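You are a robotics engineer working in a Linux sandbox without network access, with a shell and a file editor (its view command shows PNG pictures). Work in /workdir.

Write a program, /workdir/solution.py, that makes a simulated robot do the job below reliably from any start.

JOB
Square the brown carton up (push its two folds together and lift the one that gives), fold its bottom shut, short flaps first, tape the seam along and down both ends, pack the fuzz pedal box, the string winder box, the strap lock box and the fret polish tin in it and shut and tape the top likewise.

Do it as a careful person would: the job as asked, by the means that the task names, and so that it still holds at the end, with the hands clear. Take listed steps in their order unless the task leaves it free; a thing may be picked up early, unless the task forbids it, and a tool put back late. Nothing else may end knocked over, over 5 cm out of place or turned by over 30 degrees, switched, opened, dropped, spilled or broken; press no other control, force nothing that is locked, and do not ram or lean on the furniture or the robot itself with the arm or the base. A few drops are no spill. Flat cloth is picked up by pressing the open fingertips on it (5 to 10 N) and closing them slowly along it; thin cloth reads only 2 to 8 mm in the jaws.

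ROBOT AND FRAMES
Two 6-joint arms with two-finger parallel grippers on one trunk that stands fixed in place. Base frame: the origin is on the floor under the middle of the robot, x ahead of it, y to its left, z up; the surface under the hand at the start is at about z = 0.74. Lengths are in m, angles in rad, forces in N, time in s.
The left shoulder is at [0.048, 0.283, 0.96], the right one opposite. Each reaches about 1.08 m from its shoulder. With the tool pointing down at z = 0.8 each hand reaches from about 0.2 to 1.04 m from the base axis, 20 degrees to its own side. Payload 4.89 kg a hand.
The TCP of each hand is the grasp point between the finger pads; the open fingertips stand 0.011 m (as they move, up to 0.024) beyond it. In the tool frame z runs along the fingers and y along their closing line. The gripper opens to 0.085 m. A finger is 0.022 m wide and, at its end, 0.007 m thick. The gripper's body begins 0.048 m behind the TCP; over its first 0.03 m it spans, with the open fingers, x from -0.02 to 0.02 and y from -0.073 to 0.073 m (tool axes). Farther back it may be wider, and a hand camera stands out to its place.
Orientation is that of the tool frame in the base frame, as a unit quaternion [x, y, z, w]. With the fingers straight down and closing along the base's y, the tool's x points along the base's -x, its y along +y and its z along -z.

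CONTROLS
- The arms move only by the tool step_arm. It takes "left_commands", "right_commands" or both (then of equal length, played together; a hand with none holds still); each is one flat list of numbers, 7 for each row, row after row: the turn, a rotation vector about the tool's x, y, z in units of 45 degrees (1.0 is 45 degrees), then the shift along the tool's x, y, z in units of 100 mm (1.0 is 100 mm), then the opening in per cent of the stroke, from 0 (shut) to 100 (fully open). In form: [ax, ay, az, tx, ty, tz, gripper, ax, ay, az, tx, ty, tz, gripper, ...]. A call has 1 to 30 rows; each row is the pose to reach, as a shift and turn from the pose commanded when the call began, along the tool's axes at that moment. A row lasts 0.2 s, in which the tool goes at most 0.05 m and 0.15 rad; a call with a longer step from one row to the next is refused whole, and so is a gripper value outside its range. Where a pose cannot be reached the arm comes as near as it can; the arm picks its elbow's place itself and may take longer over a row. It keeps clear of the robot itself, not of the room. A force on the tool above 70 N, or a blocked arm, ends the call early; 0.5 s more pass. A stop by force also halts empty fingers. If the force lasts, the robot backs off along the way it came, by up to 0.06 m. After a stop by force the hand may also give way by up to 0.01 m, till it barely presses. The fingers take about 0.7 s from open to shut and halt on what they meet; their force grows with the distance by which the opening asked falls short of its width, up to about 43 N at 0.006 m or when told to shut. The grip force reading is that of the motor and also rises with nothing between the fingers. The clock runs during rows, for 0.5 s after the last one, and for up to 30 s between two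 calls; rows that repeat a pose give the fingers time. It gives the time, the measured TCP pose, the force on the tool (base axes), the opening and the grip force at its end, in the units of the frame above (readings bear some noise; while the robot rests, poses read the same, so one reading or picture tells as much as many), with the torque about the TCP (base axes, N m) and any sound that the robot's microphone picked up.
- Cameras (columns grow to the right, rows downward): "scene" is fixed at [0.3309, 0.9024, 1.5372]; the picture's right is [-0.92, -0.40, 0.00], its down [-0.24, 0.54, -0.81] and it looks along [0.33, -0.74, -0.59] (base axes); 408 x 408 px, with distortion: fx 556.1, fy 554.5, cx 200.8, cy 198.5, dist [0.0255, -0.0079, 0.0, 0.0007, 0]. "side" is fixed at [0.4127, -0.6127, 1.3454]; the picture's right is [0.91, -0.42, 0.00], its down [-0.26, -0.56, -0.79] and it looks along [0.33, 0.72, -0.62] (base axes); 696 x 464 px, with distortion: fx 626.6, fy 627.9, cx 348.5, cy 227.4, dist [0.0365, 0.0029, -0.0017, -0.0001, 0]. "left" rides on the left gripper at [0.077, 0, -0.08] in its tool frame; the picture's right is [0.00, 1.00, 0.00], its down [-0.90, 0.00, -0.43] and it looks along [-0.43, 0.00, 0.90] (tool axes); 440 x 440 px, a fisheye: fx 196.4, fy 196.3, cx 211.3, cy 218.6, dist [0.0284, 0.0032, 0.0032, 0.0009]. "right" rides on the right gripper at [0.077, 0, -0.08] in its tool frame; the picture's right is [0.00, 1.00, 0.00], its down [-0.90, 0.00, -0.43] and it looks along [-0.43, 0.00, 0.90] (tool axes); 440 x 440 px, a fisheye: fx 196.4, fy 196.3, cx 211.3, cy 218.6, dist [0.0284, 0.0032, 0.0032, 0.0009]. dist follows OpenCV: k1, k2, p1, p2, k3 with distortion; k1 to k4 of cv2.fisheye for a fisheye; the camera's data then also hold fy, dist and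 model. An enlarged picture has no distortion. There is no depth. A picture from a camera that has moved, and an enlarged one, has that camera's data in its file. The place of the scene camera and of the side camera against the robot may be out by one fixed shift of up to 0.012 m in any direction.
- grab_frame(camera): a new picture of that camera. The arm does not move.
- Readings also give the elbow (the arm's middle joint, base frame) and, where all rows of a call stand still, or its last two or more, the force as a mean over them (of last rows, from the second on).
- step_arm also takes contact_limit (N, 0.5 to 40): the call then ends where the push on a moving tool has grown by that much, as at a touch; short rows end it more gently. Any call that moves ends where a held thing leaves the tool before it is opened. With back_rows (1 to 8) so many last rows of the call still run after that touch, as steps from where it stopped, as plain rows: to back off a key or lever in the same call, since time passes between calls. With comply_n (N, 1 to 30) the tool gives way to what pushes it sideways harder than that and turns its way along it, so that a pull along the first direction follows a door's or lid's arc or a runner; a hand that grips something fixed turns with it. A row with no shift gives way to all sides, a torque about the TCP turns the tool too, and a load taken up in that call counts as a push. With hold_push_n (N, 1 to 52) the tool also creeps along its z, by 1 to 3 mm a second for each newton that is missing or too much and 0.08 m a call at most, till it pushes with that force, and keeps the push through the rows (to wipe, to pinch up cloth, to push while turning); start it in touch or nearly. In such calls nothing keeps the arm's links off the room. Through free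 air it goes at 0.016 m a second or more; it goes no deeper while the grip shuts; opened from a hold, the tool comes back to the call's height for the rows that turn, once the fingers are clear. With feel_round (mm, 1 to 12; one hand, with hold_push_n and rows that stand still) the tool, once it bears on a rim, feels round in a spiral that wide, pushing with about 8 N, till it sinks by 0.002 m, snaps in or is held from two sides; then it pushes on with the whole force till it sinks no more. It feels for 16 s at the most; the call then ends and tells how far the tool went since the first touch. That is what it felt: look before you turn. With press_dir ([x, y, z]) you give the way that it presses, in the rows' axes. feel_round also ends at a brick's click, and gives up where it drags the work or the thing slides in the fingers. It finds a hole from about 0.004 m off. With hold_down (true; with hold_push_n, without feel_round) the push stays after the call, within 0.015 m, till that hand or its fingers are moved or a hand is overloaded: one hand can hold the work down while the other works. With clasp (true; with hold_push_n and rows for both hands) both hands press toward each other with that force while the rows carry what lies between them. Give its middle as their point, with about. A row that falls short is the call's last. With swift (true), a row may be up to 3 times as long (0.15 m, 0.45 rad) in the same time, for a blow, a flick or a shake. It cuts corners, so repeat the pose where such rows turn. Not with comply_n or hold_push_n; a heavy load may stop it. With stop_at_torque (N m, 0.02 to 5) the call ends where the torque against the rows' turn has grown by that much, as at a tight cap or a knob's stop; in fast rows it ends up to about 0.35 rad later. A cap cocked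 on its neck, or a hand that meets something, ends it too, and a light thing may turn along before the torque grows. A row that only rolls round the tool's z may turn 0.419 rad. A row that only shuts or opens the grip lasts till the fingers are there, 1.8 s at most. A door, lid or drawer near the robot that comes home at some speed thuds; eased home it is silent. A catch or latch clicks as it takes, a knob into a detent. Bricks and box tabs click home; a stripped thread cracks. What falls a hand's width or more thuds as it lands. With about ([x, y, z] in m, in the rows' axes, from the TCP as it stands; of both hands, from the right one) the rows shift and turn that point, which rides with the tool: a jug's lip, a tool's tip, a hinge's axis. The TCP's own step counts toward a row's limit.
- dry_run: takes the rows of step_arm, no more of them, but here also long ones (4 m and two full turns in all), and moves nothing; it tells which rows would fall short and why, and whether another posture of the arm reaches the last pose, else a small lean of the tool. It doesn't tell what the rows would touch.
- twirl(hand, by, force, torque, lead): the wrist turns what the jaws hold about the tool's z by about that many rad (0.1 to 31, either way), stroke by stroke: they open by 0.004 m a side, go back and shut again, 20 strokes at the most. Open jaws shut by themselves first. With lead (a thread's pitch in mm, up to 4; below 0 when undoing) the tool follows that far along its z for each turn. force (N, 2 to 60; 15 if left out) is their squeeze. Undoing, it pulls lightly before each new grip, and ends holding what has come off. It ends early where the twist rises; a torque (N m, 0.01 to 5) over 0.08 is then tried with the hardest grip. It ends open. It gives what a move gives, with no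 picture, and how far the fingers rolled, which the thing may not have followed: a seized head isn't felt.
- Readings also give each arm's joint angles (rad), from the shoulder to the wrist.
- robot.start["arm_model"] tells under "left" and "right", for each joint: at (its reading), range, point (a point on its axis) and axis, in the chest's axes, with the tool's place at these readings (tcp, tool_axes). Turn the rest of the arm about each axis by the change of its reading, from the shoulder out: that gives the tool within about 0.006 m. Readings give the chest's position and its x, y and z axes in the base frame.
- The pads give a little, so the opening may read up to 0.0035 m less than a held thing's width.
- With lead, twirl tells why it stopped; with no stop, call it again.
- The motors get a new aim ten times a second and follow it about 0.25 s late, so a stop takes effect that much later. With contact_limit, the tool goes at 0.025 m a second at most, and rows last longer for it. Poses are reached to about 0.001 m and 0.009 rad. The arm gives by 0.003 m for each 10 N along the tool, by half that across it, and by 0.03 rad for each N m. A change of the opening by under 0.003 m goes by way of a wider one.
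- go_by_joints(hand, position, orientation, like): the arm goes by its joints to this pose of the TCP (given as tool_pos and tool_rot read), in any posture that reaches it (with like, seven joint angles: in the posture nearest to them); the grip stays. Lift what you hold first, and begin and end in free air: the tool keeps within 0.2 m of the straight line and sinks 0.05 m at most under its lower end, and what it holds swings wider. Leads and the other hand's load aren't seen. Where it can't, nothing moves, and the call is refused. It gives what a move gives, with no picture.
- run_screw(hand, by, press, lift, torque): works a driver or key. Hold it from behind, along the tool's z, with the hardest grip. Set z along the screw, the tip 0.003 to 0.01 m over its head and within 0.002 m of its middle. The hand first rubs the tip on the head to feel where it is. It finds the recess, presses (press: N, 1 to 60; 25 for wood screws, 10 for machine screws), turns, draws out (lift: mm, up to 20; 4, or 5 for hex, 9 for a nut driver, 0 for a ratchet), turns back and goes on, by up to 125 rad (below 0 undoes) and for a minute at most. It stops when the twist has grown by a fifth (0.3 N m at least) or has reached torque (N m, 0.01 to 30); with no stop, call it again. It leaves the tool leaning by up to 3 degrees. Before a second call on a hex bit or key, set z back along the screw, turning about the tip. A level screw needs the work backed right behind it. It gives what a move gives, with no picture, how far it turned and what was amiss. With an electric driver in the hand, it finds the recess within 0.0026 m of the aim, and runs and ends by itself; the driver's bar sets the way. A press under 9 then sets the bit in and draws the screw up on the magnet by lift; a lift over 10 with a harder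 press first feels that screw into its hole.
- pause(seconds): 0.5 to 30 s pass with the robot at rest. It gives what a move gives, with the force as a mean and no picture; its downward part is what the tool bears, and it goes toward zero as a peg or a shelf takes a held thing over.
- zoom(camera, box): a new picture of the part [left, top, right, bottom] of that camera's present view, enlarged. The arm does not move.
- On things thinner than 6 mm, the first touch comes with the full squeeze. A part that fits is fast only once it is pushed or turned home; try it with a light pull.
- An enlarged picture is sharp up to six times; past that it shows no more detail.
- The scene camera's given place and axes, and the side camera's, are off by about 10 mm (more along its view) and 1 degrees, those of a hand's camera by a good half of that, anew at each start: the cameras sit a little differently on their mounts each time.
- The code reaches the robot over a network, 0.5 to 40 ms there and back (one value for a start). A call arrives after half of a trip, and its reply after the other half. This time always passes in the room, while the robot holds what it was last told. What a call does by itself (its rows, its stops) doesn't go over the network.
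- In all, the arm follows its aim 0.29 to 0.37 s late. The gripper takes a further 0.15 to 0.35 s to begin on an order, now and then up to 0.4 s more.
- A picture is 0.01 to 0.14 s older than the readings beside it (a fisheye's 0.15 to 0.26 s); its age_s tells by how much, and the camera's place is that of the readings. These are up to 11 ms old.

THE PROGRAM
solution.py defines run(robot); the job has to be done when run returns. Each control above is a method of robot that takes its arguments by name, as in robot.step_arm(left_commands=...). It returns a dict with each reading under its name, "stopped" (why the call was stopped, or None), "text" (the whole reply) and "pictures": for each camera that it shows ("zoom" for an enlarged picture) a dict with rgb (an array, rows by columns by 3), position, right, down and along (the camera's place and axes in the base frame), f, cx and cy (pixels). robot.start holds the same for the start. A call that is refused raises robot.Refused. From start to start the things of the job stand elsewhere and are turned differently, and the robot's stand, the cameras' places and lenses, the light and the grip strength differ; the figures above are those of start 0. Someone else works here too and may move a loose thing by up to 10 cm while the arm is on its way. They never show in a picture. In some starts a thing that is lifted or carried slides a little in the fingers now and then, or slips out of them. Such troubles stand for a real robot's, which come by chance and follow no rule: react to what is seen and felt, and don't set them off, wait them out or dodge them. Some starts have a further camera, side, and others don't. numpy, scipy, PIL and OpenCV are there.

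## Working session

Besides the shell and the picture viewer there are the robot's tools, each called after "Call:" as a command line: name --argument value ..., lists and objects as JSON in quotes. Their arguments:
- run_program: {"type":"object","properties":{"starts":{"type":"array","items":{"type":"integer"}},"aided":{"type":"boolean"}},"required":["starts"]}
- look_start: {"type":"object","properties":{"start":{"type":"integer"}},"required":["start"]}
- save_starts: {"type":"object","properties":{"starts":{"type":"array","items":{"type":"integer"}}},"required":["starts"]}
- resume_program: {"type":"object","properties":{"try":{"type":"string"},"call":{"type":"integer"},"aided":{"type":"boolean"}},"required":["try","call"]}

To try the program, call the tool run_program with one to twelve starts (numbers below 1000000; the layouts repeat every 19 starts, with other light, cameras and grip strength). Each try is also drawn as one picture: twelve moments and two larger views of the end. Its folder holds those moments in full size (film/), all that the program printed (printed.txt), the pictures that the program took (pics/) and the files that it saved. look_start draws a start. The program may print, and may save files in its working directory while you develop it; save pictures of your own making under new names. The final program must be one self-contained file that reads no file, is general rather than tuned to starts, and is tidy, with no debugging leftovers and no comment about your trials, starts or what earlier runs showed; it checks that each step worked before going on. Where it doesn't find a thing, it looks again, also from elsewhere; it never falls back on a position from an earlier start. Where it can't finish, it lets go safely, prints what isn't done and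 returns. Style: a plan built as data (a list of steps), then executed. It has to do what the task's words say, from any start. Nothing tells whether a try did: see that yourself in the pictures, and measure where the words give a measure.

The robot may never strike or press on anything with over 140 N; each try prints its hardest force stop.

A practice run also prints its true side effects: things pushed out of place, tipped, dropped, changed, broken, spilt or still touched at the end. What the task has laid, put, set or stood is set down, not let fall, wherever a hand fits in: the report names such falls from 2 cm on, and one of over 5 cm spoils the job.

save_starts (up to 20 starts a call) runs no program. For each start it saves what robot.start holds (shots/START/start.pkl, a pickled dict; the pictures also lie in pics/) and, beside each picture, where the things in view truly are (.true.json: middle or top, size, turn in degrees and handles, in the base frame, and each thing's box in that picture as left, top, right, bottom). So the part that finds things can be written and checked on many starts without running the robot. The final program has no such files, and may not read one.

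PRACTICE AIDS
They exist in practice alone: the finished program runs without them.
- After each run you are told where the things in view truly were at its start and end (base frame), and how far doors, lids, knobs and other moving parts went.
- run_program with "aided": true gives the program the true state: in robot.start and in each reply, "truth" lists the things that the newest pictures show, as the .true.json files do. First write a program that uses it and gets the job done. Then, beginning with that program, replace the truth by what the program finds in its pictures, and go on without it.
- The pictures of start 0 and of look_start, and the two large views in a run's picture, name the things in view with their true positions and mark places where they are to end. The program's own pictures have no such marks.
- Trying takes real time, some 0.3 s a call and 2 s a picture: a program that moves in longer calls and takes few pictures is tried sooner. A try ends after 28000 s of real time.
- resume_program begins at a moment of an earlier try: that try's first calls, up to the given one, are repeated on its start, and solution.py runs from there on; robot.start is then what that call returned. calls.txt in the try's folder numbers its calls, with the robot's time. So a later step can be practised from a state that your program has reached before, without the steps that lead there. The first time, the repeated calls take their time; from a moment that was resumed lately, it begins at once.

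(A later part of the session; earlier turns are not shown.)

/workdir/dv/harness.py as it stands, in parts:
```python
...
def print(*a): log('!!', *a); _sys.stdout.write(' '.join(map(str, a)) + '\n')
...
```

Call:
run_program --starts '[3012,3013,3014,3015,3016,3017,3018,3019,3020,3021,3022,3023]' --aided false

```text
start 3012: the program ran to its end; ended at 1151 s after 377 calls; force stops 0; side effects: none; picture: runs/077_start3012/film.png
truly, at the start (base frame, m): brown carton middle [0.713, -0.18, 0.742], turned -90.0 degrees; fuzz pedal box middle [0.65, -0.01, 0.761], turned 0.0 degrees; brown carton inside top [0.668, -0.18, 0.813], turned -90.0 degrees; string winder box middle [0.79, -0.01, 0.755], turned 0.0 degrees; strap lock box middle [0.639, 0.146, 0.753], turned -157.0 degrees; fret polish tin middle [0.819, 0.099, 0.755], turned 24.0 degrees; bass knob middle [0.546, 0.205, 0.749], turned -90.0 degrees; bridge saddle middle [0.49, 0.205, 0.749], turned -90.0 degrees; bridge thumb nut middle [0.546, 0.26, 0.75], turned -90.0 degrees; bridge saddle middle [0.49, 0.26, 0.749], turned -90.0 degrees; bass knob middle [0.602, 0.26, 0.749], turned -90.0 degrees; bridge thumb nut middle [0.546, 0.315, 0.75], turned -90.0 degrees; bridge saddle middle [0.49, 0.315, 0.749], turned -90.0 degrees; bass knob middle [0.602, 0.315, 0.749], turned -90.0 degrees; bridge thumb nut middle [0.546, 0.37, 0.75], turned -90.0 degrees; bridge saddle middle [0.49, 0.37, 0.749], turned -90.0 degrees
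truly, at the end (base frame, m): brown carton middle [0.661, -0.264, 0.792], turned 158.0 degrees; fuzz pedal box middle [0.736, -0.171, 0.768], turned -22.0 degrees; brown carton inside top [0.688, -0.198, 0.748], turned 158.0 degrees; string winder box middle [0.711, -0.241, 0.762], turned -23.0 degrees; strap lock box middle [0.618, -0.219, 0.76], turned 156.0 degrees; fret polish tin middle [0.652, -0.157, 0.762], turned 0.0 degrees; brown carton front top flap middle [0.674, -0.231, 0.843], turned to 90.1 degrees (shut 90.0, open 0.0); brown carton back top flap middle [0.696, -0.162, 0.843], turned to 90.3 degrees (shut 90.0, open 0.0); brown carton right top flap middle [0.624, -0.171, 0.839], turned to 90.0 degrees (shut 90.0, open 0.0); brown carton left top flap middle [0.746, -0.222, 0.839], turned to 90.0 degrees (shut 90.0, open 0.0); brown carton back wall middle [0.709, -0.129, 0.792], turned to 92.4 degrees (shut 90.0, open 0.0); brown carton right wall middle [0.59, -0.159, 0.792], turned to 87.6 degrees (shut 90.0, open 0.0); brown carton left wall middle [0.78, -0.234, 0.792], turned to 87.6 degrees (shut 90.0, open 0.0); brown carton front bottom flap middle [0.674, -0.231, 0.742], turned to 90.0 degrees (shut 90.0, open 0.0); brown carton right bottom flap middle [0.624, -0.171, 0.745], turned to 89.7 degrees (shut 90.0, open 0.0); brown carton back bottom flap middle [0.696, -0.162, 0.742], turned to 90.0 degrees (shut 90.0, open 0.0)
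truly, parts that move: brown carton back bottom flap turns from 90 (shut) to 0 (open) degrees: 0 at the start, -1.4 to 90.4 on the way, 90 at the end; brown carton back wall turns from 90 (shut) to 0 (open) degrees: 178 at the start, 45 to 178 on the way, 92.4 at the end; brown carton right bottom flap turns from 90 (shut) to 0 (open) degrees: -0 at the start, -0 to 113.7 on the way, 89.7 at the end; brown carton right wall turns from 90 (shut) to 0 (open) degrees: 2 at the start, 2 to 135 on the way, 87.6 at the end; brown carton back top flap turns from 90 (shut) to 0 (open) degrees: 0 at the start, -0.8 to 90.4 on the way, 90.3 at the end; brown carton front bottom flap turns from 90 (shut) to 0 (open) degrees: 0 at the start, 0 to 90.3 on the way, 90 at the end; brown carton left wall turns from 90 (shut) to 0 (open) degrees: 2 at the start, 2 to 135 on the way, 87.6 at the end; brown carton left top flap turns from 90 (shut) to 0 (open) degrees: 0 at the start, -0.1 to 117.2 on the way, 90 at the end
The carton is packed, shut and taped.

start 3013: the program ran to its end; ended at 1159 s after 384 calls; force stops 0; side effects: none; picture: runs/077_start3013/film.png
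truly, at the start (base frame, m): brown carton middle [0.763, -0.13, 0.742], turned -90.0 degrees; fuzz pedal box middle [0.7, 0.04, 0.761], turned 0.0 degrees; brown carton inside top [0.718, -0.13, 0.813], turned -90.0 degrees; string winder box middle [0.89, 0.11, 0.755], turned 7.0 degrees; strap lock box middle [0.647, 0.175, 0.753], turned 95.0 degrees; fret polish tin middle [0.768, 0.154, 0.755], turned 144.0 degrees; bass knob middle [0.596, 0.255, 0.749], turned -90.0 degrees; bridge thumb nut middle [0.596, 0.31, 0.75], turned -90.0 degrees; bridge saddle middle [0.54, 0.255, 0.749], turned -90.0 degrees; bass knob middle [0.652, 0.31, 0.749], turned -90.0 degrees; bridge saddle middle [0.54, 0.31, 0.749], turned -90.0 degrees; brown carton back bottom flap middle [0.677, -0.27, 0.751], turned to 0.0 degrees (shut 90.0, open 0.0); bridge thumb nut middle [0.596, 0.365, 0.75], turned -90.0 degrees; bass knob middle [0.652, 0.365, 0.749], turned -90.0 degrees; brown carton right bottom flap middle [0.681, -0.3, 0.744], turned to -0.0 degrees (shut 90.0, open 0.0); bridge saddle middle [0.54, 0.365, 0.749], turned -90.0 degrees
truly, at the end (base frame, m): brown carton middle [0.691, -0.238, 0.792], turned 162.0 degrees; fuzz pedal box middle [0.757, -0.139, 0.768], turned -18.0 degrees; brown carton inside top [0.713, -0.17, 0.748], turned 162.0 degrees; string winder box middle [0.737, -0.211, 0.762], turned -17.0 degrees; strap lock box middle [0.644, -0.197, 0.76], turned -17.0 degrees; fret polish tin middle [0.672, -0.132, 0.762], turned 110.0 degrees; brown carton front top flap middle [0.702, -0.204, 0.843], turned to 90.2 degrees (shut 90.0, open 0.0); brown carton back top flap middle [0.718, -0.134, 0.843], turned to 90.3 degrees (shut 90.0, open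 0.0); brown carton right top flap middle [0.647, -0.148, 0.839], turned to 89.9 degrees (shut 90.0, open 0.0); brown carton left top flap middle [0.773, -0.19, 0.839], turned to 89.9 degrees (shut 90.0, open 0.0); brown carton back wall middle [0.729, -0.1, 0.792], turned to 92.4 degrees (shut 90.0, open 0.0); brown carton right wall middle [0.613, -0.138, 0.792], turned to 87.6 degrees (shut 90.0, open 0.0); brown carton left wall middle [0.807, -0.199, 0.792], turned to 87.6 degrees (shut 90.0, open 0.0); brown carton back bottom flap middle [0.718, -0.134, 0.742], turned to 90.0 degrees (shut 90.0, open 0.0); brown carton front bottom flap middle [0.702, -0.204, 0.742], turned to 90.0 degrees (shut 90.0, open 0.0); brown carton right bottom flap middle [0.647, -0.148, 0.745], turned to 89.7 degrees (shut 90.0, open 0.0)
truly, parts that move: brown carton back bottom flap turns from 90 (shut) to 0 (open) degrees: 0 at the start, -1.4 to 90.4 on the way, 90 at the end; brown carton right bottom flap turns from 90 (shut) to 0 (open) degrees: -0 at the start, -0 to 114.6 on the way, 89.7 at the end; brown carton back wall turns from 90 (shut) to 0 (open) degrees: 178 at the start, 45.7 to 178 on the way, 92.4 at the end; brown carton right wall turns from 90 (shut) to 0 (open) degrees: 2 at the start, 2 to 134.3 on the way, 87.6 at the end; brown carton left wall turns from 90 (shut) to 0 (open) degrees: 2 at the start, 2 to 134.3 on the way, 87.6 at the end; brown carton left top flap turns from 90 (shut) to 0 (open) degrees: 0 at the start, -0.2 to 116.8 on the way, 89.9 at the end; brown carton right top flap turns from 90 (shut) to 0 (open) degrees: -0 at the start, -0 to 118.5 on the way, 89.9 at the end; brown carton left bottom flap turns from 90 (shut) to 0 (open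) degrees: 0 at the start, 0 to 115 on the way, 89.7 at the end
push its folds together and lift the one that gives: a gentle move was cut short: stopped in row 13 (left hand): the force on the tool changed by as much as was asked; the commanded pose now lies on the row's line, as far along as the tool got
The carton is packed, shut and taped.

start 3014: the program ran to its end; ended at 1115 s after 379 calls; force stops 0; side effects: fret polish tin was let fall 3 cm into its place; picture: runs/077_start3014/film.png
truly, at the start (base frame, m): brown carton middle [0.718, -0.23, 0.742], turned -88.0 degrees; fuzz pedal box middle [0.789, -0.062, 0.761], turned -15.0 degrees; brown carton inside top [0.673, -0.232, 0.813], turned -88.0 degrees; string winder box middle [0.827, 0.069, 0.755], turned 63.0 degrees; strap lock box middle [0.674, 0.029, 0.753], turned -132.0 degrees; fret polish tin middle [0.947, 0.005, 0.755], turned 91.0 degrees; brown carton back bottom flap middle [0.638, -0.373, 0.751], turned to 0.0 degrees (shut 90.0, open 0.0); brown carton right bottom flap middle [0.643, -0.403, 0.744], turned to -0.0 degrees (shut 90.0, open 0.0); brown carton back wall middle [0.724, -0.37, 0.751], turned to 178.0 degrees (shut 90.0, open 0.0); brown carton right wall middle [0.725, -0.4, 0.744], turned to 2.0 degrees (shut 90.0, open 0.0); bridge saddle middle [0.54, 0.155, 0.749], turned -90.0 degrees; bass knob middle [0.596, 0.155, 0.749], turned -90.0 degrees; bridge saddle middle [0.54, 0.21, 0.749], turned -90.0 degrees; bridge thumb nut middle [0.596, 0.21, 0.75], turned -90.0 degrees; bass knob middle [0.652, 0.21, 0.749], turned -90.0 degrees; brown carton front bottom flap middle [0.632, -0.234, 0.742], turned to 0.0 degrees (shut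 90.0, open 0.0)
truly, at the end (base frame, m): brown carton middle [0.721, -0.337, 0.792], turned 157.0 degrees; fuzz pedal box middle [0.803, -0.247, 0.768], turned -23.0 degrees; brown carton inside top [0.749, -0.271, 0.748], turned 157.0 degrees; string winder box middle [0.774, -0.316, 0.762], turned -22.0 degrees; strap lock box middle [0.68, -0.292, 0.76], turned 157.0 degrees; fret polish tin middle [0.72, -0.231, 0.762], turned 64.0 degrees; brown carton front top flap middle [0.735, -0.304, 0.843], turned to 90.1 degrees (shut 90.0, open 0.0); brown carton back top flap middle [0.763, -0.237, 0.843], turned to 90.3 degrees (shut 90.0, open 0.0); brown carton right top flap middle [0.688, -0.245, 0.839], turned to 90.0 degrees (shut 90.0, open 0.0); brown carton left top flap middle [0.81, -0.297, 0.839], turned to 90.0 degrees (shut 90.0, open 0.0); brown carton back wall middle [0.777, -0.204, 0.792], turned to 90.3 degrees (shut 90.0, open 0.0); brown carton right wall middle [0.655, -0.231, 0.792], turned to 89.7 degrees (shut 90.0, open 0.0); brown carton left wall middle [0.843, -0.31, 0.792], turned to 89.7 degrees (shut 90.0, open 0.0); brown carton front bottom flap middle [0.735, -0.304, 0.742], turned to 90.0 degrees (shut 90.0, open 0.0); brown carton right bottom flap middle [0.688, -0.245, 0.745], turned to 89.7 degrees (shut 90.0, open 0.0); brown carton back bottom flap middle [0.763, -0.237, 0.742], turned to 90.0 degrees (shut 90.0, open 0.0)
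truly, parts that move: brown carton back bottom flap turns from 90 (shut) to 0 (open) degrees: 0 at the start, -1.4 to 90.3 on the way, 90 at the end; brown carton right bottom flap turns from 90 (shut) to 0 (open) degrees: -0 at the start, -0 to 113.5 on the way, 89.7 at the end; brown carton back wall turns from 90 (shut) to 0 (open) degrees: 178 at the start, 45.6 to 178 on the way, 90.3 at the end; brown carton right wall turns from 90 (shut) to 0 (open) degrees: 2 at the start, 2 to 134.4 on the way, 89.7 at the end; brown carton front bottom flap turns from 90 (shut) to 0 (open) degrees: 0 at the start, 0 to 90.3 on the way, 90 at the end; brown carton left wall turns from 90 (shut) to 0 (open) degrees: 2 at the start, 2 to 134.4 on the way, 89.7 at the end; brown carton left top flap turns from 90 (shut) to 0 (open) degrees: 0 at the start, -0.1 to 115.8 on the way, 90 at the end; brown carton left bottom flap turns from 90 (shut) to 0 (open) degrees: 0 at the start, 0 to 113 on the way, 89.7 at the end
The carton is packed, shut and taped.

start 3015: the program ran to its end; ended at 1162 s after 377 calls; force stops 0; side effects: none; picture: runs/077_start3015/film.png
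truly, at the start (base frame, m): brown carton middle [0.809, -0.156, 0.742], turned -81.0 degrees; fuzz pedal box middle [0.832, 0.07, 0.761], turned 17.0 degrees; brown carton inside top [0.765, -0.164, 0.813], turned -81.0 degrees; string winder box middle [0.984, 0.09, 0.755], turned 150.0 degrees; strap lock box middle [0.761, 0.195, 0.753], turned -20.0 degrees; fret polish tin middle [0.879, 0.17, 0.755], turned -38.0 degrees; bridge saddle middle [0.64, 0.255, 0.749], turned -90.0 degrees; brown carton back bottom flap middle [0.746, -0.308, 0.751], turned to 0.0 degrees (shut 90.0, open 0.0); brown carton right bottom flap middle [0.755, -0.337, 0.744], turned to -0.0 degrees (shut 90.0, open 0.0); bridge saddle middle [0.64, 0.31, 0.749], turned -90.0 degrees; bass knob middle [0.696, 0.255, 0.749], turned -90.0 degrees; bridge thumb nut middle [0.696, 0.31, 0.75], turned -90.0 degrees; bridge saddle middle [0.64, 0.365, 0.749], turned -90.0 degrees; brown carton front bottom flap middle [0.724, -0.17, 0.742], turned to 0.0 degrees (shut 90.0, open 0.0); brown carton back wall middle [0.831, -0.295, 0.751], turned to 178.0 degrees (shut 90.0, open 0.0); brown carton left bottom flap middle [0.723, -0.14, 0.748], turned to 0.0 degrees (shut 90.0, open 0.0)
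truly, at the end (base frame, m): brown carton middle [0.812, -0.284, 0.792], turned 167.0 degrees; fuzz pedal box middle [0.872, -0.18, 0.768], turned -13.0 degrees; brown carton inside top [0.828, -0.214, 0.748], turned 167.0 degrees; string winder box middle [0.861, -0.253, 0.762], turned 168.0 degrees; strap lock box middle [0.762, -0.245, 0.76], turned -16.0 degrees; fret polish tin middle [0.789, -0.181, 0.762], turned -64.0 degrees; brown carton front top flap middle [0.82, -0.249, 0.843], turned to 90.2 degrees (shut 90.0, open 0.0); brown carton back top flap middle [0.833, -0.178, 0.843], turned to 90.3 degrees (shut 90.0, open 0.0); brown carton right top flap middle [0.762, -0.198, 0.839], turned to 89.9 degrees (shut 90.0, open 0.0); brown carton left top flap middle [0.891, -0.228, 0.839], turned to 89.9 degrees (shut 90.0, open 0.0); brown carton back wall middle [0.841, -0.143, 0.792], turned to 91.2 degrees (shut 90.0, open 0.0); brown carton right wall middle [0.727, -0.191, 0.792], turned to 88.8 degrees (shut 90.0, open 0.0); brown carton left wall middle [0.926, -0.235, 0.792], turned to 88.8 degrees (shut 90.0, open 0.0); brown carton front bottom flap middle [0.82, -0.249, 0.742], turned to 90.0 degrees (shut 90.0, open 0.0); brown carton back bottom flap middle [0.833, -0.178, 0.742], turned to 90.0 degrees (shut 90.0, open 0.0); red tape gun middle [0.935, -0.518, 0.769], turned 12.0 degrees
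truly, parts that move: brown carton back bottom flap turns from 90 (shut) to 0 (open) degrees: 0 at the start, -1.4 to 90.4 on the way, 90 at the end; brown carton right bottom flap turns from 90 (shut) to 0 (open) degrees: -0 at the start, -0.1 to 113.9 on the way, 89.7 at the end; brown carton front bottom flap turns from 90 (shut) to 0 (open) degrees: 0 at the start, 0 to 90.3 on the way, 90 at the end; brown carton back wall turns from 90 (shut) to 0 (open) degrees: 178 at the start, 45.8 to 178 on the way, 91.2 at the end; brown carton left bottom flap turns from 90 (shut) to 0 (open) degrees: 0 at the start, 0 to 114.6 on the way, 89.7 at the end; brown carton right wall turns from 90 (shut) to 0 (open) degrees: 2 at the start, 2 to 134.2 on the way, 88.8 at the end; brown carton left top flap turns from 90 (shut) to 0 (open) degrees: 0 at the start, -0.1 to 116.8 on the way, 89.9 at the end; brown carton left wall turns from 90 (shut) to 0 (open) degrees: 2 at the start, 2 to 134.2 on the way, 88.8 at the end
The carton is packed, shut and taped.

start 3016: the program ran to its end; ended at 1157 s after 378 calls; force stops 0; side effects: string winder box was let fall 2 cm into its place; picture: runs/077_start3016/film.png
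truly, at the start (base frame, m): brown carton middle [0.848, -0.121, 0.742], turned -103.0 degrees; fuzz pedal box middle [0.797, 0.113, 0.761], turned 174.0 degrees; brown carton inside top [0.804, -0.111, 0.813], turned -103.0 degrees; string winder box middle [1.003, 0.124, 0.755], turned -149.0 degrees; strap lock box middle [0.796, 0.23, 0.753], turned -90.0 degrees; fret polish tin middle [0.888, 0.208, 0.755], turned -77.0 degrees; bridge saddle middle [0.64, 0.305, 0.749], turned -90.0 degrees; bridge saddle middle [0.64, 0.36, 0.749], turned -90.0 degrees; bass knob middle [0.696, 0.305, 0.749], turned -90.0 degrees; bridge thumb nut middle [0.696, 0.36, 0.75], turned -90.0 degrees; bridge saddle middle [0.64, 0.415, 0.749], turned -90.0 degrees; bridge thumb nut middle [0.696, 0.415, 0.75], turned -90.0 degrees; bass knob middle [0.752, 0.36, 0.749], turned -90.0 degrees; bridge saddle middle [0.64, 0.47, 0.749], turned -90.0 degrees; bass knob middle [0.752, 0.415, 0.749], turned -90.0 degrees; bridge thumb nut middle [0.696, 0.47, 0.75], turned -90.0 degrees
truly, at the end (base frame, m): brown carton middle [0.812, -0.218, 0.792], turned 168.0 degrees; fuzz pedal box middle [0.87, -0.113, 0.768], turned 168.0 degrees; brown carton inside top [0.827, -0.148, 0.748], turned 168.0 degrees; string winder box middle [0.859, -0.185, 0.762], turned 164.0 degrees; strap lock box middle [0.76, -0.181, 0.76], turned -13.0 degrees; fret polish tin middle [0.787, -0.115, 0.762], turned -96.0 degrees; brown carton front top flap middle [0.819, -0.183, 0.843], turned to 90.2 degrees (shut 90.0, open 0.0); brown carton back top flap middle [0.831, -0.111, 0.843], turned to 90.3 degrees (shut 90.0, open 0.0); brown carton right top flap middle [0.761, -0.133, 0.839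], turned to 89.9 degrees (shut 90.0, open 0.0); brown carton left top flap middle [0.89, -0.161, 0.839], turned to 89.9 degrees (shut 90.0, open 0.0); brown carton back wall middle [0.838, -0.077, 0.792], turned to 91.2 degrees (shut 90.0, open 0.0); brown carton right wall middle [0.726, -0.126, 0.792], turned to 88.8 degrees (shut 90.0, open 0.0); brown carton left wall middle [0.925, -0.168, 0.792], turned to 88.8 degrees (shut 90.0, open 0.0); brown carton front bottom flap middle [0.819, -0.183, 0.742], turned to 90.0 degrees (shut 90.0, open 0.0); brown carton back bottom flap middle [0.831, -0.111, 0.742], turned to 90.0 degrees (shut 90.0, open 0.0); brown carton right bottom flap middle [0.761, -0.133, 0.745], turned to 89.7 degrees (shut 90.0, open 0.0)
truly, parts that move: brown carton back bottom flap turns from 90 (shut) to 0 (open) degrees: 0 at the start, -1.4 to 90.4 on the way, 90 at the end; brown carton right bottom flap turns from 90 (shut) to 0 (open) degrees: -0 at the start, -0 to 114.3 on the way, 89.7 at the end; brown carton back wall turns from 90 (shut) to 0 (open) degrees: 178 at the start, 45.9 to 178 on the way, 91.2 at the end; brown carton right wall turns from 90 (shut) to 0 (open) degrees: 2 at the start, 2 to 134.1 on the way, 88.8 at the end; brown carton left wall turns from 90 (shut) to 0 (open) degrees: 2 at the start, 2 to 134.1 on the way, 88.8 at the end; brown carton left bottom flap turns from 90 (shut) to 0 (open) degrees: 0 at the start, 0 to 114 on the way, 89.7 at the end; brown carton right top flap turns from 90 (shut) to 0 (open) degrees: -0 at the start, -0 to 119.4 on the way, 89.9 at the end; brown carton back top flap turns from 90 (shut) to 0 (open) degrees: 0 at the start, -1.2 to 90.4 on the way, 90.3 at the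 end
The carton is packed, shut and taped.

start 3017: the program ran to its end; ended at 1150 s after 377 calls; force stops 0; side effects: none; picture: runs/077_start3017/film.png
truly, at the start (base frame, m): brown carton middle [0.713, -0.18, 0.742], turned -90.0 degrees; fuzz pedal box middle [0.65, -0.01, 0.761], turned 0.0 degrees; brown carton inside top [0.668, -0.18, 0.813], turned -90.0 degrees; string winder box middle [0.861, 0.007, 0.755], turned -16.0 degrees; strap lock box middle [0.65, 0.058, 0.753], turned -174.0 degrees; fret polish tin middle [0.764, 0.097, 0.755], turned -132.0 degrees; bass knob middle [0.546, 0.205, 0.749], turned -90.0 degrees; bridge saddle middle [0.49, 0.205, 0.749], turned -90.0 degrees; bridge thumb nut middle [0.546, 0.26, 0.75], turned -90.0 degrees; bridge saddle middle [0.49, 0.26, 0.749], turned -90.0 degrees; bass knob middle [0.602, 0.26, 0.749], turned -90.0 degrees; bridge thumb nut middle [0.546, 0.315, 0.75], turned -90.0 degrees; bridge saddle middle [0.49, 0.315, 0.749], turned -90.0 degrees; bass knob middle [0.602, 0.315, 0.749], turned -90.0 degrees; brown carton back wall middle [0.713, -0.32, 0.751], turned to 178.0 degrees (shut 90.0, open 0.0); brown carton back bottom flap middle [0.627, -0.32, 0.751], turned to 0.0 degrees (shut 90.0, open 0.0)
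truly, at the end (base frame, m): brown carton middle [0.65, -0.253, 0.792], turned 158.0 degrees; fuzz pedal box middle [0.728, -0.162, 0.768], turned -22.0 degrees; brown carton inside top [0.677, -0.187, 0.748], turned 158.0 degrees; string winder box middle [0.701, -0.231, 0.762], turned -22.0 degrees; strap lock box middle [0.607, -0.208, 0.76], turned 157.0 degrees; fret polish tin middle [0.643, -0.148, 0.762], turned 174.0 degrees; brown carton front top flap middle [0.663, -0.22, 0.843], turned to 90.2 degrees (shut 90.0, open 0.0); brown carton back top flap middle [0.685, -0.151, 0.843], turned to 90.3 degrees (shut 90.0, open 0.0); brown carton right top flap middle [0.613, -0.16, 0.839], turned to 90.0 degrees (shut 90.0, open 0.0); brown carton left top flap middle [0.735, -0.211, 0.839], turned to 90.0 degrees (shut 90.0, open 0.0); brown carton back wall middle [0.698, -0.118, 0.792], turned to 92.3 degrees (shut 90.0, open 0.0); brown carton right wall middle [0.58, -0.148, 0.792], turned to 87.7 degrees (shut 90.0, open 0.0); brown carton left wall middle [0.769, -0.223, 0.792], turned to 87.7 degrees (shut 90.0, open 0.0); brown carton front bottom flap middle [0.663, -0.22, 0.742], turned to 90.0 degrees (shut 90.0, open 0.0); brown carton back bottom flap middle [0.685, -0.151, 0.742], turned to 90.0 degrees (shut 90.0, open 0.0); brown carton left bottom flap middle [0.735, -0.211, 0.745], turned to 89.7 degrees (shut 90.0, open 0.0)
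truly, parts that move: brown carton back wall turns from 90 (shut) to 0 (open) degrees: 178 at the start, 45.2 to 178 on the way, 92.3 at the end; brown carton back bottom flap turns from 90 (shut) to 0 (open) degrees: 0 at the start, -1.4 to 90.4 on the way, 90 at the end; brown carton back top flap turns from 90 (shut) to 0 (open) degrees: 0 at the start, -1.2 to 90.4 on the way, 90.3 at the end; brown carton front bottom flap turns from 90 (shut) to 0 (open) degrees: 0 at the start, 0 to 90.3 on the way, 90 at the end; brown carton left wall turns from 90 (shut) to 0 (open) degrees: 2 at the start, 2 to 134.8 on the way, 87.7 at the end; brown carton left top flap turns from 90 (shut) to 0 (open) degrees: 0 at the start, 0 to 116.9 on the way, 90 at the end; brown carton left bottom flap turns from 90 (shut) to 0 (open) degrees: 0 at the start, 0 to 113.3 on the way, 89.7 at the end; brown carton front top flap turns from 90 (shut) to 0 (open) degrees: 0 at the start, -0.3 to 90.4 on the way, 90.2 at the end
The carton is packed, shut and taped.

start 3018: the program ran to its end; ended at 1185 s after 386 calls; force stops 0; side effects: none; picture: runs/077_start3018/film.png
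truly, at the start (base frame, m): brown carton middle [0.741, -0.128, 0.742], turned -99.0 degrees; fuzz pedal box middle [0.744, 0.035, 0.761], turned -176.0 degrees; brown carton inside top [0.697, -0.121, 0.813], turned -99.0 degrees; string winder box middle [0.919, 0.121, 0.755], turned 58.0 degrees; strap lock box middle [0.684, 0.117, 0.753], turned 19.0 degrees; fret polish tin middle [0.796, 0.14, 0.755], turned -176.0 degrees; bridge saddle middle [0.54, 0.255, 0.749], turned -90.0 degrees; bass knob middle [0.596, 0.255, 0.749], turned -90.0 degrees; bridge saddle middle [0.54, 0.31, 0.749], turned -90.0 degrees; bridge thumb nut middle [0.596, 0.31, 0.75], turned -90.0 degrees; brown carton back bottom flap middle [0.635, -0.253, 0.751], turned to 0.0 degrees (shut 90.0, open 0.0); brown carton back wall middle [0.72, -0.266, 0.751], turned to 178.0 degrees (shut 90.0, open 0.0); brown carton right bottom flap middle [0.634, -0.283, 0.744], turned to -0.0 degrees (shut 90.0, open 0.0); bass knob middle [0.652, 0.31, 0.749], turned -90.0 degrees; brown carton right wall middle [0.715, -0.296, 0.744], turned to 2.0 degrees (shut 90.0, open 0.0); bridge saddle middle [0.54, 0.365, 0.749], turned -90.0 degrees
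truly, at the end (base frame, m): brown carton middle [0.693, -0.292, 0.792], turned 158.0 degrees; fuzz pedal box middle [0.768, -0.199, 0.768], turned 158.0 degrees; brown carton inside top [0.719, -0.225, 0.748], turned 158.0 degrees; string winder box middle [0.743, -0.268, 0.762], turned -21.0 degrees; strap lock box middle [0.649, -0.246, 0.76], turned -23.0 degrees; fret polish tin middle [0.684, -0.186, 0.762], turned 149.0 degrees; brown carton front top flap middle [0.706, -0.258, 0.843], turned to 90.2 degrees (shut 90.0, open 0.0); brown carton back top flap middle [0.727, -0.189, 0.843], turned to 90.2 degrees (shut 90.0, open 0.0); brown carton right top flap middle [0.656, -0.198, 0.839], turned to 89.9 degrees (shut 90.0, open 0.0); brown carton left top flap middle [0.778, -0.25, 0.839], turned to 89.9 degrees (shut 90.0, open 0.0); brown carton back wall middle [0.741, -0.156, 0.792], turned to 92.4 degrees (shut 90.0, open 0.0); brown carton right wall middle [0.622, -0.186, 0.792], turned to 87.6 degrees (shut 90.0, open 0.0); brown carton left wall middle [0.811, -0.261, 0.792], turned to 87.6 degrees (shut 90.0, open 0.0); red tape gun middle [0.778, -0.523, 0.769], turned 3.0 degrees; brown carton front bottom flap middle [0.706, -0.258, 0.742], turned to 90.0 degrees (shut 90.0, open 0.0); brown carton back bottom flap middle [0.727, -0.189, 0.742], turned to 90.0 degrees (shut 90.0, open 0.0)
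truly, parts that move: brown carton back bottom flap turns from 90 (shut) to 0 (open) degrees: 0 at the start, -1.4 to 90.3 on the way, 90 at the end; brown carton back wall turns from 90 (shut) to 0 (open) degrees: 178 at the start, 45 to 178 on the way, 92.4 at the end; brown carton right bottom flap turns from 90 (shut) to 0 (open) degrees: -0 at the start, -0 to 113.8 on the way, 89.7 at the end; brown carton right wall turns from 90 (shut) to 0 (open) degrees: 2 at the start, 2 to 135 on the way, 87.6 at the end; brown carton back top flap turns from 90 (shut) to 0 (open) degrees: 0 at the start, -1.4 to 90.4 on the way, 90.2 at the end; brown carton right top flap turns from 90 (shut) to 0 (open) degrees: -0 at the start, -0 to 117.5 on the way, 89.9 at the end; brown carton left wall turns from 90 (shut) to 0 (open) degrees: 2 at the start, 2 to 135 on the way, 87.6 at the end; brown carton left bottom flap turns from 90 (shut) to 0 (open) degrees: 0 at the start, 0 to 115.5 on the way, 89.7 at the end
The carton is packed, shut and taped.

start 3019: the program ran to its end; ended at 1135 s after 375 calls; force stops 0; side effects: none; picture: runs/077_start3019/film.png
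truly, at the start (base frame, m): brown carton middle [0.739, -0.225, 0.742], turned -78.0 degrees; fuzz pedal box middle [0.72, -0.042, 0.761], turned -2.0 degrees; brown carton inside top [0.695, -0.234, 0.813], turned -78.0 degrees; string winder box middle [0.906, -0.007, 0.755], turned 18.0 degrees; strap lock box middle [0.702, 0.081, 0.753], turned 113.0 degrees; fret polish tin middle [0.799, 0.04, 0.755], turned -32.0 degrees; brown carton back bottom flap middle [0.684, -0.38, 0.751], turned to 0.0 degrees (shut 90.0, open 0.0); brown carton right bottom flap middle [0.694, -0.408, 0.744], turned to -0.0 degrees (shut 90.0, open 0.0); brown carton back wall middle [0.768, -0.361, 0.751], turned to 178.0 degrees (shut 90.0, open 0.0); brown carton right wall middle [0.775, -0.391, 0.744], turned to 2.0 degrees (shut 90.0, open 0.0); brown carton front bottom flap middle [0.654, -0.243, 0.742], turned to 0.0 degrees (shut 90.0, open 0.0); brown carton left bottom flap middle [0.652, -0.213, 0.748], turned to 0.0 degrees (shut 90.0, open 0.0); brown carton back top flap middle [0.853, -0.343, 0.751], turned to 0.0 degrees (shut 90.0, open 0.0); brown carton left wall middle [0.732, -0.195, 0.748], turned to 2.0 degrees (shut 90.0, open 0.0); brown carton right top flap middle [0.855, -0.373, 0.744], turned to -0.0 degrees (shut 90.0, open 0.0); bridge saddle middle [0.59, 0.155, 0.749], turned -90.0 degrees
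truly, at the end (base frame, m): brown carton middle [0.742, -0.357, 0.792], turned 162.0 degrees; fuzz pedal box middle [0.813, -0.26, 0.768], turned -18.0 degrees; brown carton inside top [0.765, -0.289, 0.748], turned 162.0 degrees; string winder box middle [0.794, -0.331, 0.762], turned -18.0 degrees; strap lock box middle [0.698, -0.315, 0.76], turned 161.0 degrees; fret polish tin middle [0.729, -0.252, 0.762], turned -47.0 degrees; brown carton front top flap middle [0.753, -0.323, 0.843], turned to 90.1 degrees (shut 90.0, open 0.0); brown carton back top flap middle [0.773, -0.253, 0.843], turned to 90.3 degrees (shut 90.0, open 0.0); brown carton right top flap middle [0.7, -0.267, 0.839], turned to 90.0 degrees (shut 90.0, open 0.0); brown carton left top flap middle [0.826, -0.309, 0.839], turned to 90.0 degrees (shut 90.0, open 0.0); brown carton back wall middle [0.784, -0.219, 0.792], turned to 91.3 degrees (shut 90.0, open 0.0); brown carton right wall middle [0.666, -0.256, 0.792], turned to 88.7 degrees (shut 90.0, open 0.0); brown carton left wall middle [0.86, -0.319, 0.792], turned to 88.7 degrees (shut 90.0, open 0.0); brown carton front bottom flap middle [0.753, -0.323, 0.742], turned to 90.0 degrees (shut 90.0, open 0.0); brown carton back bottom flap middle [0.773, -0.253, 0.742], turned to 90.0 degrees (shut 90.0, open 0.0); brown carton left bottom flap middle [0.826, -0.309, 0.745], turned to 89.7 degrees (shut 90.0, open 0.0)
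truly, parts that move: brown carton back bottom flap turns from 90 (shut) to 0 (open) degrees: 0 at the start, -1.4 to 90.4 on the way, 90 at the end; brown carton right bottom flap turns from 90 (shut) to 0 (open) degrees: -0 at the start, -0.1 to 113.8 on the way, 89.7 at the end; brown carton back wall turns from 90 (shut) to 0 (open) degrees: 178 at the start, 45 to 178 on the way, 91.3 at the end; brown carton right wall turns from 90 (shut) to 0 (open) degrees: 2 at the start, 2 to 135 on the way, 88.7 at the end; brown carton front bottom flap turns from 90 (shut) to 0 (open) degrees: 0 at the start, -0.3 to 90.3 on the way, 90 at the end; brown carton left bottom flap turns from 90 (shut) to 0 (open) degrees: 0 at the start, 0 to 115.3 on the way, 89.7 at the end; brown carton back top flap turns from 90 (shut) to 0 (open) degrees: 0 at the start, -1.5 to 90.4 on the way, 90.3 at the end; brown carton left wall turns from 90 (shut) to 0 (open) degrees: 2 at the start, 2 to 135 on the way, 88.7 at the end
The carton is packed, shut and taped.

start 3020: the program ran to its end; ended at 1133 s after 375 calls; force stops 0; side effects: none; picture: runs/077_start3020/film.png
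truly, at the start (base frame, m): brown carton middle [0.811, -0.048, 0.742], turned -96.0 degrees; fuzz pedal box middle [0.745, 0.168, 0.761], turned 27.0 degrees; brown carton inside top [0.767, -0.043, 0.813], turned -96.0 degrees; string winder box middle [0.887, 0.132, 0.755], turned 3.0 degrees; strap lock box middle [0.734, 0.296, 0.753], turned -144.0 degrees; fret polish tin middle [0.912, 0.221, 0.755], turned -9.0 degrees; brown carton back bottom flap middle [0.71, -0.178, 0.751], turned to 0.0 degrees (shut 90.0, open 0.0); brown carton back wall middle [0.796, -0.187, 0.751], turned to 178.0 degrees (shut 90.0, open 0.0); red tape gun middle [0.85, -0.423, 0.769], turned 17.0 degrees; bridge saddle middle [0.59, 0.355, 0.749], turned -90.0 degrees; bridge saddle middle [0.59, 0.41, 0.749], turned -90.0 degrees; brown carton back top flap middle [0.882, -0.196, 0.751], turned to 0.0 degrees (shut 90.0, open 0.0); bass knob middle [0.646, 0.355, 0.749], turned -90.0 degrees; bridge thumb nut middle [0.646, 0.41, 0.75], turned -90.0 degrees; bridge saddle middle [0.59, 0.465, 0.749], turned -90.0 degrees; bridge thumb nut middle [0.646, 0.465, 0.75], turned -90.0 degrees
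truly, at the end (base frame, m): brown carton middle [0.76, -0.215, 0.792], turned 168.0 degrees; fuzz pedal box middle [0.818, -0.11, 0.768], turned -12.0 degrees; brown carton inside top [0.775, -0.144, 0.748], turned 168.0 degrees; string winder box middle [0.806, -0.183, 0.762], turned -12.0 degrees; strap lock box middle [0.708, -0.177, 0.76], turned 167.0 degrees; fret polish tin middle [0.731, -0.111, 0.762], turned -47.0 degrees; brown carton front top flap middle [0.767, -0.18, 0.843], turned to 90.1 degrees (shut 90.0, open 0.0); brown carton back top flap middle [0.776, -0.108, 0.843], turned to 90.3 degrees (shut 90.0, open 0.0); brown carton right top flap middle [0.707, -0.128, 0.839], turned to 90.0 degrees (shut 90.0, open 0.0); brown carton left top flap middle [0.836, -0.159, 0.839], turned to 90.0 degrees (shut 90.0, open 0.0); brown carton back wall middle [0.784, -0.073, 0.792], turned to 92.6 degrees (shut 90.0, open 0.0); brown carton right wall middle [0.672, -0.122, 0.792], turned to 87.4 degrees (shut 90.0, open 0.0); brown carton left wall middle [0.871, -0.165, 0.792], turned to 87.4 degrees (shut 90.0, open 0.0); red tape gun middle [0.849, -0.423, 0.769], turned 17.0 degrees; brown carton front bottom flap middle [0.767, -0.18, 0.742], turned to 90.0 degrees (shut 90.0, open 0.0); brown carton back bottom flap middle [0.776, -0.108, 0.742], turned to 90.0 degrees (shut 90.0, open 0.0)
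truly, parts that move: brown carton back bottom flap turns from 90 (shut) to 0 (open) degrees: 0 at the start, -1.5 to 90.4 on the way, 90 at the end; brown carton back wall turns from 90 (shut) to 0 (open) degrees: 178 at the start, 45.8 to 178 on the way, 92.6 at the end; brown carton back top flap turns from 90 (shut) to 0 (open) degrees: 0 at the start, -1.4 to 90.4 on the way, 90.3 at the end; brown carton left bottom flap turns from 90 (shut) to 0 (open) degrees: 0 at the start, 0 to 114.9 on the way, 89.7 at the end; brown carton right bottom flap turns from 90 (shut) to 0 (open) degrees: -0 at the start, -0 to 114.6 on the way, 89.7 at the end; brown carton left wall turns from 90 (shut) to 0 (open) degrees: 2 at the start, 2 to 134.2 on the way, 87.4 at the end; brown carton left top flap turns from 90 (shut) to 0 (open) degrees: 0 at the start, 0 to 117 on the way, 90 at the end; brown carton front bottom flap turns from 90 (shut) to 0 (open) degrees: 0 at the start, -0.2 to 90.3 on the way, 90 at the end
The carton is packed, shut and taped.

start 3021: the program ran to its end; ended at 1136 s after 374 calls; force stops 0; side effects: none; picture: runs/077_start3021/film.png
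truly, at the start (base frame, m): brown carton middle [0.763, -0.03, 0.742], turned -90.0 degrees; fuzz pedal box middle [0.68, 0.146, 0.761], turned -159.0 degrees; brown carton inside top [0.718, -0.03, 0.813], turned -90.0 degrees; string winder box middle [0.904, 0.191, 0.755], turned -164.0 degrees; strap lock box middle [0.656, 0.241, 0.753], turned -92.0 degrees; fret polish tin middle [0.8, 0.198, 0.755], turned -60.0 degrees; bass knob middle [0.652, 0.41, 0.749], turned -90.0 degrees; bass knob middle [0.652, 0.465, 0.749], turned -90.0 degrees; bridge thumb nut middle [0.596, 0.41, 0.75], turned -90.0 degrees; bass knob middle [0.596, 0.355, 0.749], turned -90.0 degrees; bridge thumb nut middle [0.596, 0.465, 0.75], turned -90.0 degrees; thumb rest middle [0.76, 0.435, 0.749], turned 0.0 degrees; bass knob middle [0.652, 0.52, 0.749], turned -90.0 degrees; bridge saddle middle [0.54, 0.41, 0.749], turned -90.0 degrees; bridge thumb nut middle [0.596, 0.52, 0.75], turned -90.0 degrees; brown carton back bottom flap middle [0.677, -0.17, 0.751], turned to 0.0 degrees (shut 90.0, open 0.0)
truly, at the end (base frame, m): brown carton middle [0.721, -0.139, 0.792], turned 168.0 degrees; fuzz pedal box middle [0.779, -0.035, 0.768], turned 168.0 degrees; brown carton inside top [0.736, -0.069, 0.748], turned 168.0 degrees; string winder box middle [0.768, -0.108, 0.762], turned 168.0 degrees; strap lock box middle [0.671, -0.101, 0.76], turned 166.0 degrees; fret polish tin middle [0.693, -0.035, 0.762], turned -19.0 degrees; brown carton front top flap middle [0.729, -0.104, 0.843], turned to 90.2 degrees (shut 90.0, open 0.0); brown carton back top flap middle [0.738, -0.032, 0.843], turned to 90.3 degrees (shut 90.0, open 0.0); brown carton right top flap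 middle [0.669, -0.053, 0.839], turned to 89.9 degrees (shut 90.0, open 0.0); brown carton left top flap middle [0.798, -0.083, 0.839], turned to 89.9 degrees (shut 90.0, open 0.0); brown carton back wall middle [0.745, 0.003, 0.792], turned to 92.5 degrees (shut 90.0, open 0.0); brown carton right wall middle [0.634, -0.047, 0.792], turned to 87.5 degrees (shut 90.0, open 0.0); brown carton left wall middle [0.833, -0.089, 0.792], turned to 87.5 degrees (shut 90.0, open 0.0); brown carton front bottom flap middle [0.729, -0.104, 0.742], turned to 90.0 degrees (shut 90.0, open 0.0); brown carton back bottom flap middle [0.738, -0.032, 0.742], turned to 90.0 degrees (shut 90.0, open 0.0); red tape gun middle [0.815, -0.371, 0.769], turned 5.0 degrees
truly, parts that move: brown carton back bottom flap turns from 90 (shut) to 0 (open) degrees: 0 at the start, -1.5 to 90.4 on the way, 90 at the end; brown carton right bottom flap turns from 90 (shut) to 0 (open) degrees: -0 at the start, -0.1 to 113.7 on the way, 89.7 at the end; brown carton left bottom flap turns from 90 (shut) to 0 (open) degrees: 0 at the start, 0 to 113.9 on the way, 89.7 at the end; brown carton right wall turns from 90 (shut) to 0 (open) degrees: 2 at the start, 2 to 135 on the way, 87.5 at the end; brown carton back wall turns from 90 (shut) to 0 (open) degrees: 178 at the start, 45 to 178 on the way, 92.5 at the end; brown carton left wall turns from 90 (shut) to 0 (open) degrees: 2 at the start, 2 to 135 on the way, 87.5 at the end; brown carton left top flap turns from 90 (shut) to 0 (open) degrees: 0 at the start, -0.1 to 117.2 on the way, 89.9 at the end; brown carton right top flap turns from 90 (shut) to 0 (open) degrees: -0 at the start, -0 to 119.1 on the way, 89.9 at the end
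The carton is packed, shut and taped.

start 3022: the program ran to its end; ended at 1145 s after 374 calls; force stops 0; side effects: none; picture: runs/077_start3022/film.png
truly, at the start (base frame, m): brown carton middle [0.863, -0.08, 0.742], turned -90.0 degrees; fuzz pedal box middle [0.797, 0.112, 0.761], turned -80.0 degrees; brown carton inside top [0.818, -0.08, 0.813], turned -90.0 degrees; string winder box middle [0.946, 0.247, 0.755], turned -16.0 degrees; strap lock box middle [0.838, 0.244, 0.753], turned -99.0 degrees; fret polish tin middle [0.924, 0.17, 0.755], turned -105.0 degrees; brown carton back bottom flap middle [0.777, -0.22, 0.751], turned to 0.0 degrees (shut 90.0, open 0.0); bridge thumb nut middle [0.696, 0.415, 0.75], turned -90.0 degrees; bridge thumb nut middle [0.696, 0.36, 0.75], turned -90.0 degrees; bridge saddle middle [0.64, 0.415, 0.749], turned -90.0 degrees; bridge thumb nut middle [0.696, 0.47, 0.75], turned -90.0 degrees; bass knob middle [0.752, 0.415, 0.749], turned -90.0 degrees; bridge saddle middle [0.64, 0.36, 0.749], turned -90.0 degrees; bass knob middle [0.752, 0.36, 0.749], turned -90.0 degrees; bridge saddle middle [0.64, 0.47, 0.749], turned -90.0 degrees; bass knob middle [0.752, 0.47, 0.749], turned -90.0 degrees
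truly, at the end (base frame, m): brown carton middle [0.82, -0.177, 0.792], turned 169.0 degrees; fuzz pedal box middle [0.878, -0.072, 0.768], turned -11.0 degrees; brown carton inside top [0.834, -0.107, 0.748], turned 169.0 degrees; string winder box middle [0.864, -0.145, 0.762], turned -12.0 degrees; strap lock box middle [0.766, -0.139, 0.76], turned 165.0 degrees; fret polish tin middle [0.792, -0.074, 0.762], turned -146.0 degrees; brown carton front top flap middle [0.827, -0.142, 0.843], turned to 90.1 degrees (shut 90.0, open 0.0); brown carton back top flap middle [0.836, -0.07, 0.843], turned to 90.3 degrees (shut 90.0, open 0.0); brown carton right top flap middle [0.766, -0.092, 0.839], turned to 90.0 degrees (shut 90.0, open 0.0); brown carton left top flap middle [0.896, -0.121, 0.839], turned to 90.0 degrees (shut 90.0, open 0.0); brown carton back wall middle [0.843, -0.035, 0.792], turned to 92.3 degrees (shut 90.0, open 0.0); brown carton right wall middle [0.731, -0.086, 0.792], turned to 87.7 degrees (shut 90.0, open 0.0); brown carton left wall middle [0.931, -0.126, 0.792], turned to 87.7 degrees (shut 90.0, open 0.0); brown carton front bottom flap middle [0.827, -0.142, 0.742], turned to 90.0 degrees (shut 90.0, open 0.0); brown carton back bottom flap middle [0.836, -0.07, 0.742], turned to 90.0 degrees (shut 90.0, open 0.0); red tape gun middle [0.908, -0.423, 0.769], turned 4.0 degrees
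truly, parts that move: brown carton back bottom flap turns from 90 (shut) to 0 (open) degrees: 0 at the start, -1.5 to 90.4 on the way, 90 at the end; brown carton left wall turns from 90 (shut) to 0 (open) degrees: 2 at the start, 2 to 135 on the way, 87.7 at the end; brown carton left top flap turns from 90 (shut) to 0 (open) degrees: 0 at the start, -0.2 to 117.2 on the way, 90 at the end; brown carton back wall turns from 90 (shut) to 0 (open) degrees: 178 at the start, 45 to 178 on the way, 92.3 at the end; brown carton left bottom flap turns from 90 (shut) to 0 (open) degrees: 0 at the start, 0 to 114.5 on the way, 89.7 at the end; brown carton back top flap turns from 90 (shut) to 0 (open) degrees: 0 at the start, -1.5 to 90.4 on the way, 90.3 at the end; brown carton front top flap turns from 90 (shut) to 0 (open) degrees: 0 at the start, -1 to 90.3 on the way, 90.1 at the end; brown carton front bottom flap turns from 90 (shut) to 0 (open) degrees: 0 at the start, 0 to 90.3 on the way, 90 at the end
The carton is packed, shut and taped.

start 3023: the program ran to its end; ended at 1143 s after 377 calls; force stops 0; side effects: none; picture: runs/077_start3023/film.png
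truly, at the start (base frame, m): brown carton middle [0.756, -0.158, 0.742], turned -85.0 degrees; fuzz pedal box middle [0.882, 0.14, 0.761], turned 153.0 degrees; brown carton inside top [0.712, -0.162, 0.813], turned -85.0 degrees; string winder box middle [0.838, 0.02, 0.755], turned -78.0 degrees; strap lock box middle [0.697, 0.024, 0.753], turned -117.0 degrees; fret polish tin middle [0.957, 0.039, 0.755], turned 63.0 degrees; bridge saddle middle [0.54, 0.26, 0.749], turned -90.0 degrees; bridge thumb nut middle [0.596, 0.26, 0.75], turned -90.0 degrees; bridge saddle middle [0.54, 0.205, 0.749], turned -90.0 degrees; bass knob middle [0.596, 0.205, 0.749], turned -90.0 degrees; bridge saddle middle [0.54, 0.315, 0.749], turned -90.0 degrees; bridge thumb nut middle [0.596, 0.315, 0.75], turned -90.0 degrees; bass knob middle [0.652, 0.26, 0.749], turned -90.0 degrees; bass knob middle [0.652, 0.315, 0.749], turned -90.0 degrees; bridge saddle middle [0.54, 0.37, 0.749], turned -90.0 degrees; bridge thumb nut middle [0.596, 0.37, 0.75], turned -90.0 degrees
truly, at the end (base frame, m): brown carton middle [0.713, -0.321, 0.792], turned 158.0 degrees; fuzz pedal box middle [0.792, -0.23, 0.768], turned 158.0 degrees; brown carton inside top [0.74, -0.254, 0.748], turned 158.0 degrees; string winder box middle [0.766, -0.299, 0.762], turned -23.0 degrees; strap lock box middle [0.673, -0.277, 0.76], turned 158.0 degrees; fret polish tin middle [0.707, -0.215, 0.762], turned 36.0 degrees; brown carton front top flap middle [0.727, -0.288, 0.843], turned to 90.2 degrees (shut 90.0, open 0.0); brown carton back top flap middle [0.754, -0.22, 0.843], turned to 90.2 degrees (shut 90.0, open 0.0); brown carton right top flap middle [0.679, -0.229, 0.839], turned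 to 89.9 degrees (shut 90.0, open 0.0); brown carton left top flap middle [0.801, -0.279, 0.839], turned to 89.9 degrees (shut 90.0, open 0.0); brown carton back wall middle [0.767, -0.187, 0.792], turned to 90.2 degrees (shut 90.0, open 0.0); brown carton right wall middle [0.646, -0.216, 0.792], turned to 89.8 degrees (shut 90.0, open 0.0); brown carton left wall middle [0.835, -0.292, 0.792], turned to 89.8 degrees (shut 90.0, open 0.0); brown carton front bottom flap middle [0.727, -0.288, 0.742], turned to 90.0 degrees (shut 90.0, open 0.0); red tape gun middle [0.813, -0.558, 0.769], turned 8.0 degrees; brown carton back bottom flap middle [0.754, -0.22, 0.742], turned to 90.0 degrees (shut 90.0, open 0.0)
truly, parts that move: brown carton back bottom flap turns from 90 (shut) to 0 (open) degrees: 0 at the start, -1.4 to 90.4 on the way, 90 at the end; brown carton back wall turns from 90 (shut) to 0 (open) degrees: 178 at the start, 45 to 178 on the way, 90.2 at the end; brown carton left wall turns from 90 (shut) to 0 (open) degrees: 2 at the start, 2 to 135 on the way, 89.8 at the end; brown carton left top flap turns from 90 (shut) to 0 (open) degrees: 0 at the start, -0.1 to 116.9 on the way, 89.9 at the end; brown carton left bottom flap turns from 90 (shut) to 0 (open) degrees: 0 at the start, 0 to 114.3 on the way, 89.7 at the end; brown carton back top flap turns from 90 (shut) to 0 (open) degrees: 0 at the start, -1.4 to 90.4 on the way, 90.2 at the end; brown carton front top flap turns from 90 (shut) to 0 (open) degrees: 0 at the start, -1.3 to 90.3 on the way, 90.2 at the end; brown carton front bottom flap turns from 90 (shut) to 0 (open) degrees: 0 at the start, 0 to 90.3 on the way, 90 at the end
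The carton is packed, shut and taped.
```

```bash
cd /workdir && cmp solution.py final_v7.py && echo same && ls runs/077_start3012/film runs/077_start3012/pics | tr '\n' ' ' | cut -c1-1500; python3 -c "
import cv2;print(cv2.imread('runs/077_start3012/film.png').shape)"
```

```text
same
runs/077_start3012/film: 00_0s.png 01_59s.png 02_89s.png 03_135s.png 04_198s.png 05_286s.png 06_362s.png 07_505s.png 08_708s.png 09_925s.png 10_1033s.png 11_1151s.png  runs/077_start3012/pics: 000_left.json 000_left.png 000_right.json 000_right.png 000_scene.json 000_scene.png 000_side.json 000_side.png 002_zoom.json 002_zoom.png 003_zoom.json 003_zoom.png 007_zoom.json 007_zoom.png 011_zoom.json 011_zoom.png 015_zoom.json 015_zoom.png 019_zoom.json 019_zoom.png 023_zoom.json 023_zoom.png 027_zoom.json 027_zoom.png 040_zoom.json 040_zoom.png 041_zoom.json 041_zoom.png 051_zoom.json 051_zoom.png 053_zoom.json 053_zoom.png 069_zoom.json 069_zoom.png 070_zoom.json 070_zoom.png 085_zoom.json 085_zoom.png 086_zoom.json 086_zoom.png 096_zoom.json 096_zoom.png 097_zoom.json 097_zoom.png 107_zoom.json 107_zoom.png 108_zoom.json 108_zoom.png 117_zoom.json 117_zoom.png 118_zoom.json 118_zoom.png 135_zoom.json 135_zoom.png 136_zoom.json 136_zoom.png 138_zoom.json 138_zoom.png 143_right.json 143_right.png 151_right.json 151_right.png 187_zoom.json 187_zoom.png 190_zoom.json 190_zoom.png 192_zoom.json 192_zoom.png 203_zoom.json 203_zoom.png 204_zoom.json 204_zoom.png 217_zoom.json 217_zoom.png 218_zoom.json 218_zoom.png 220_zoom.json 220_zoom.png 221_zoom.json 221_zoom.png 230_zoom.json 230_zoom.png 231_zoom.json 231_zoom.png 233_zoom.json 233_zoom.png 235_zoom.json 235_zoom.png 248_zoom.json 248_zoom.png 251_zoom.json 251_zoom.png 257_zoom.json 257_zoom.png 259_zoom.json 259_zoom.png 261
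(1000, 1280, 3)
```

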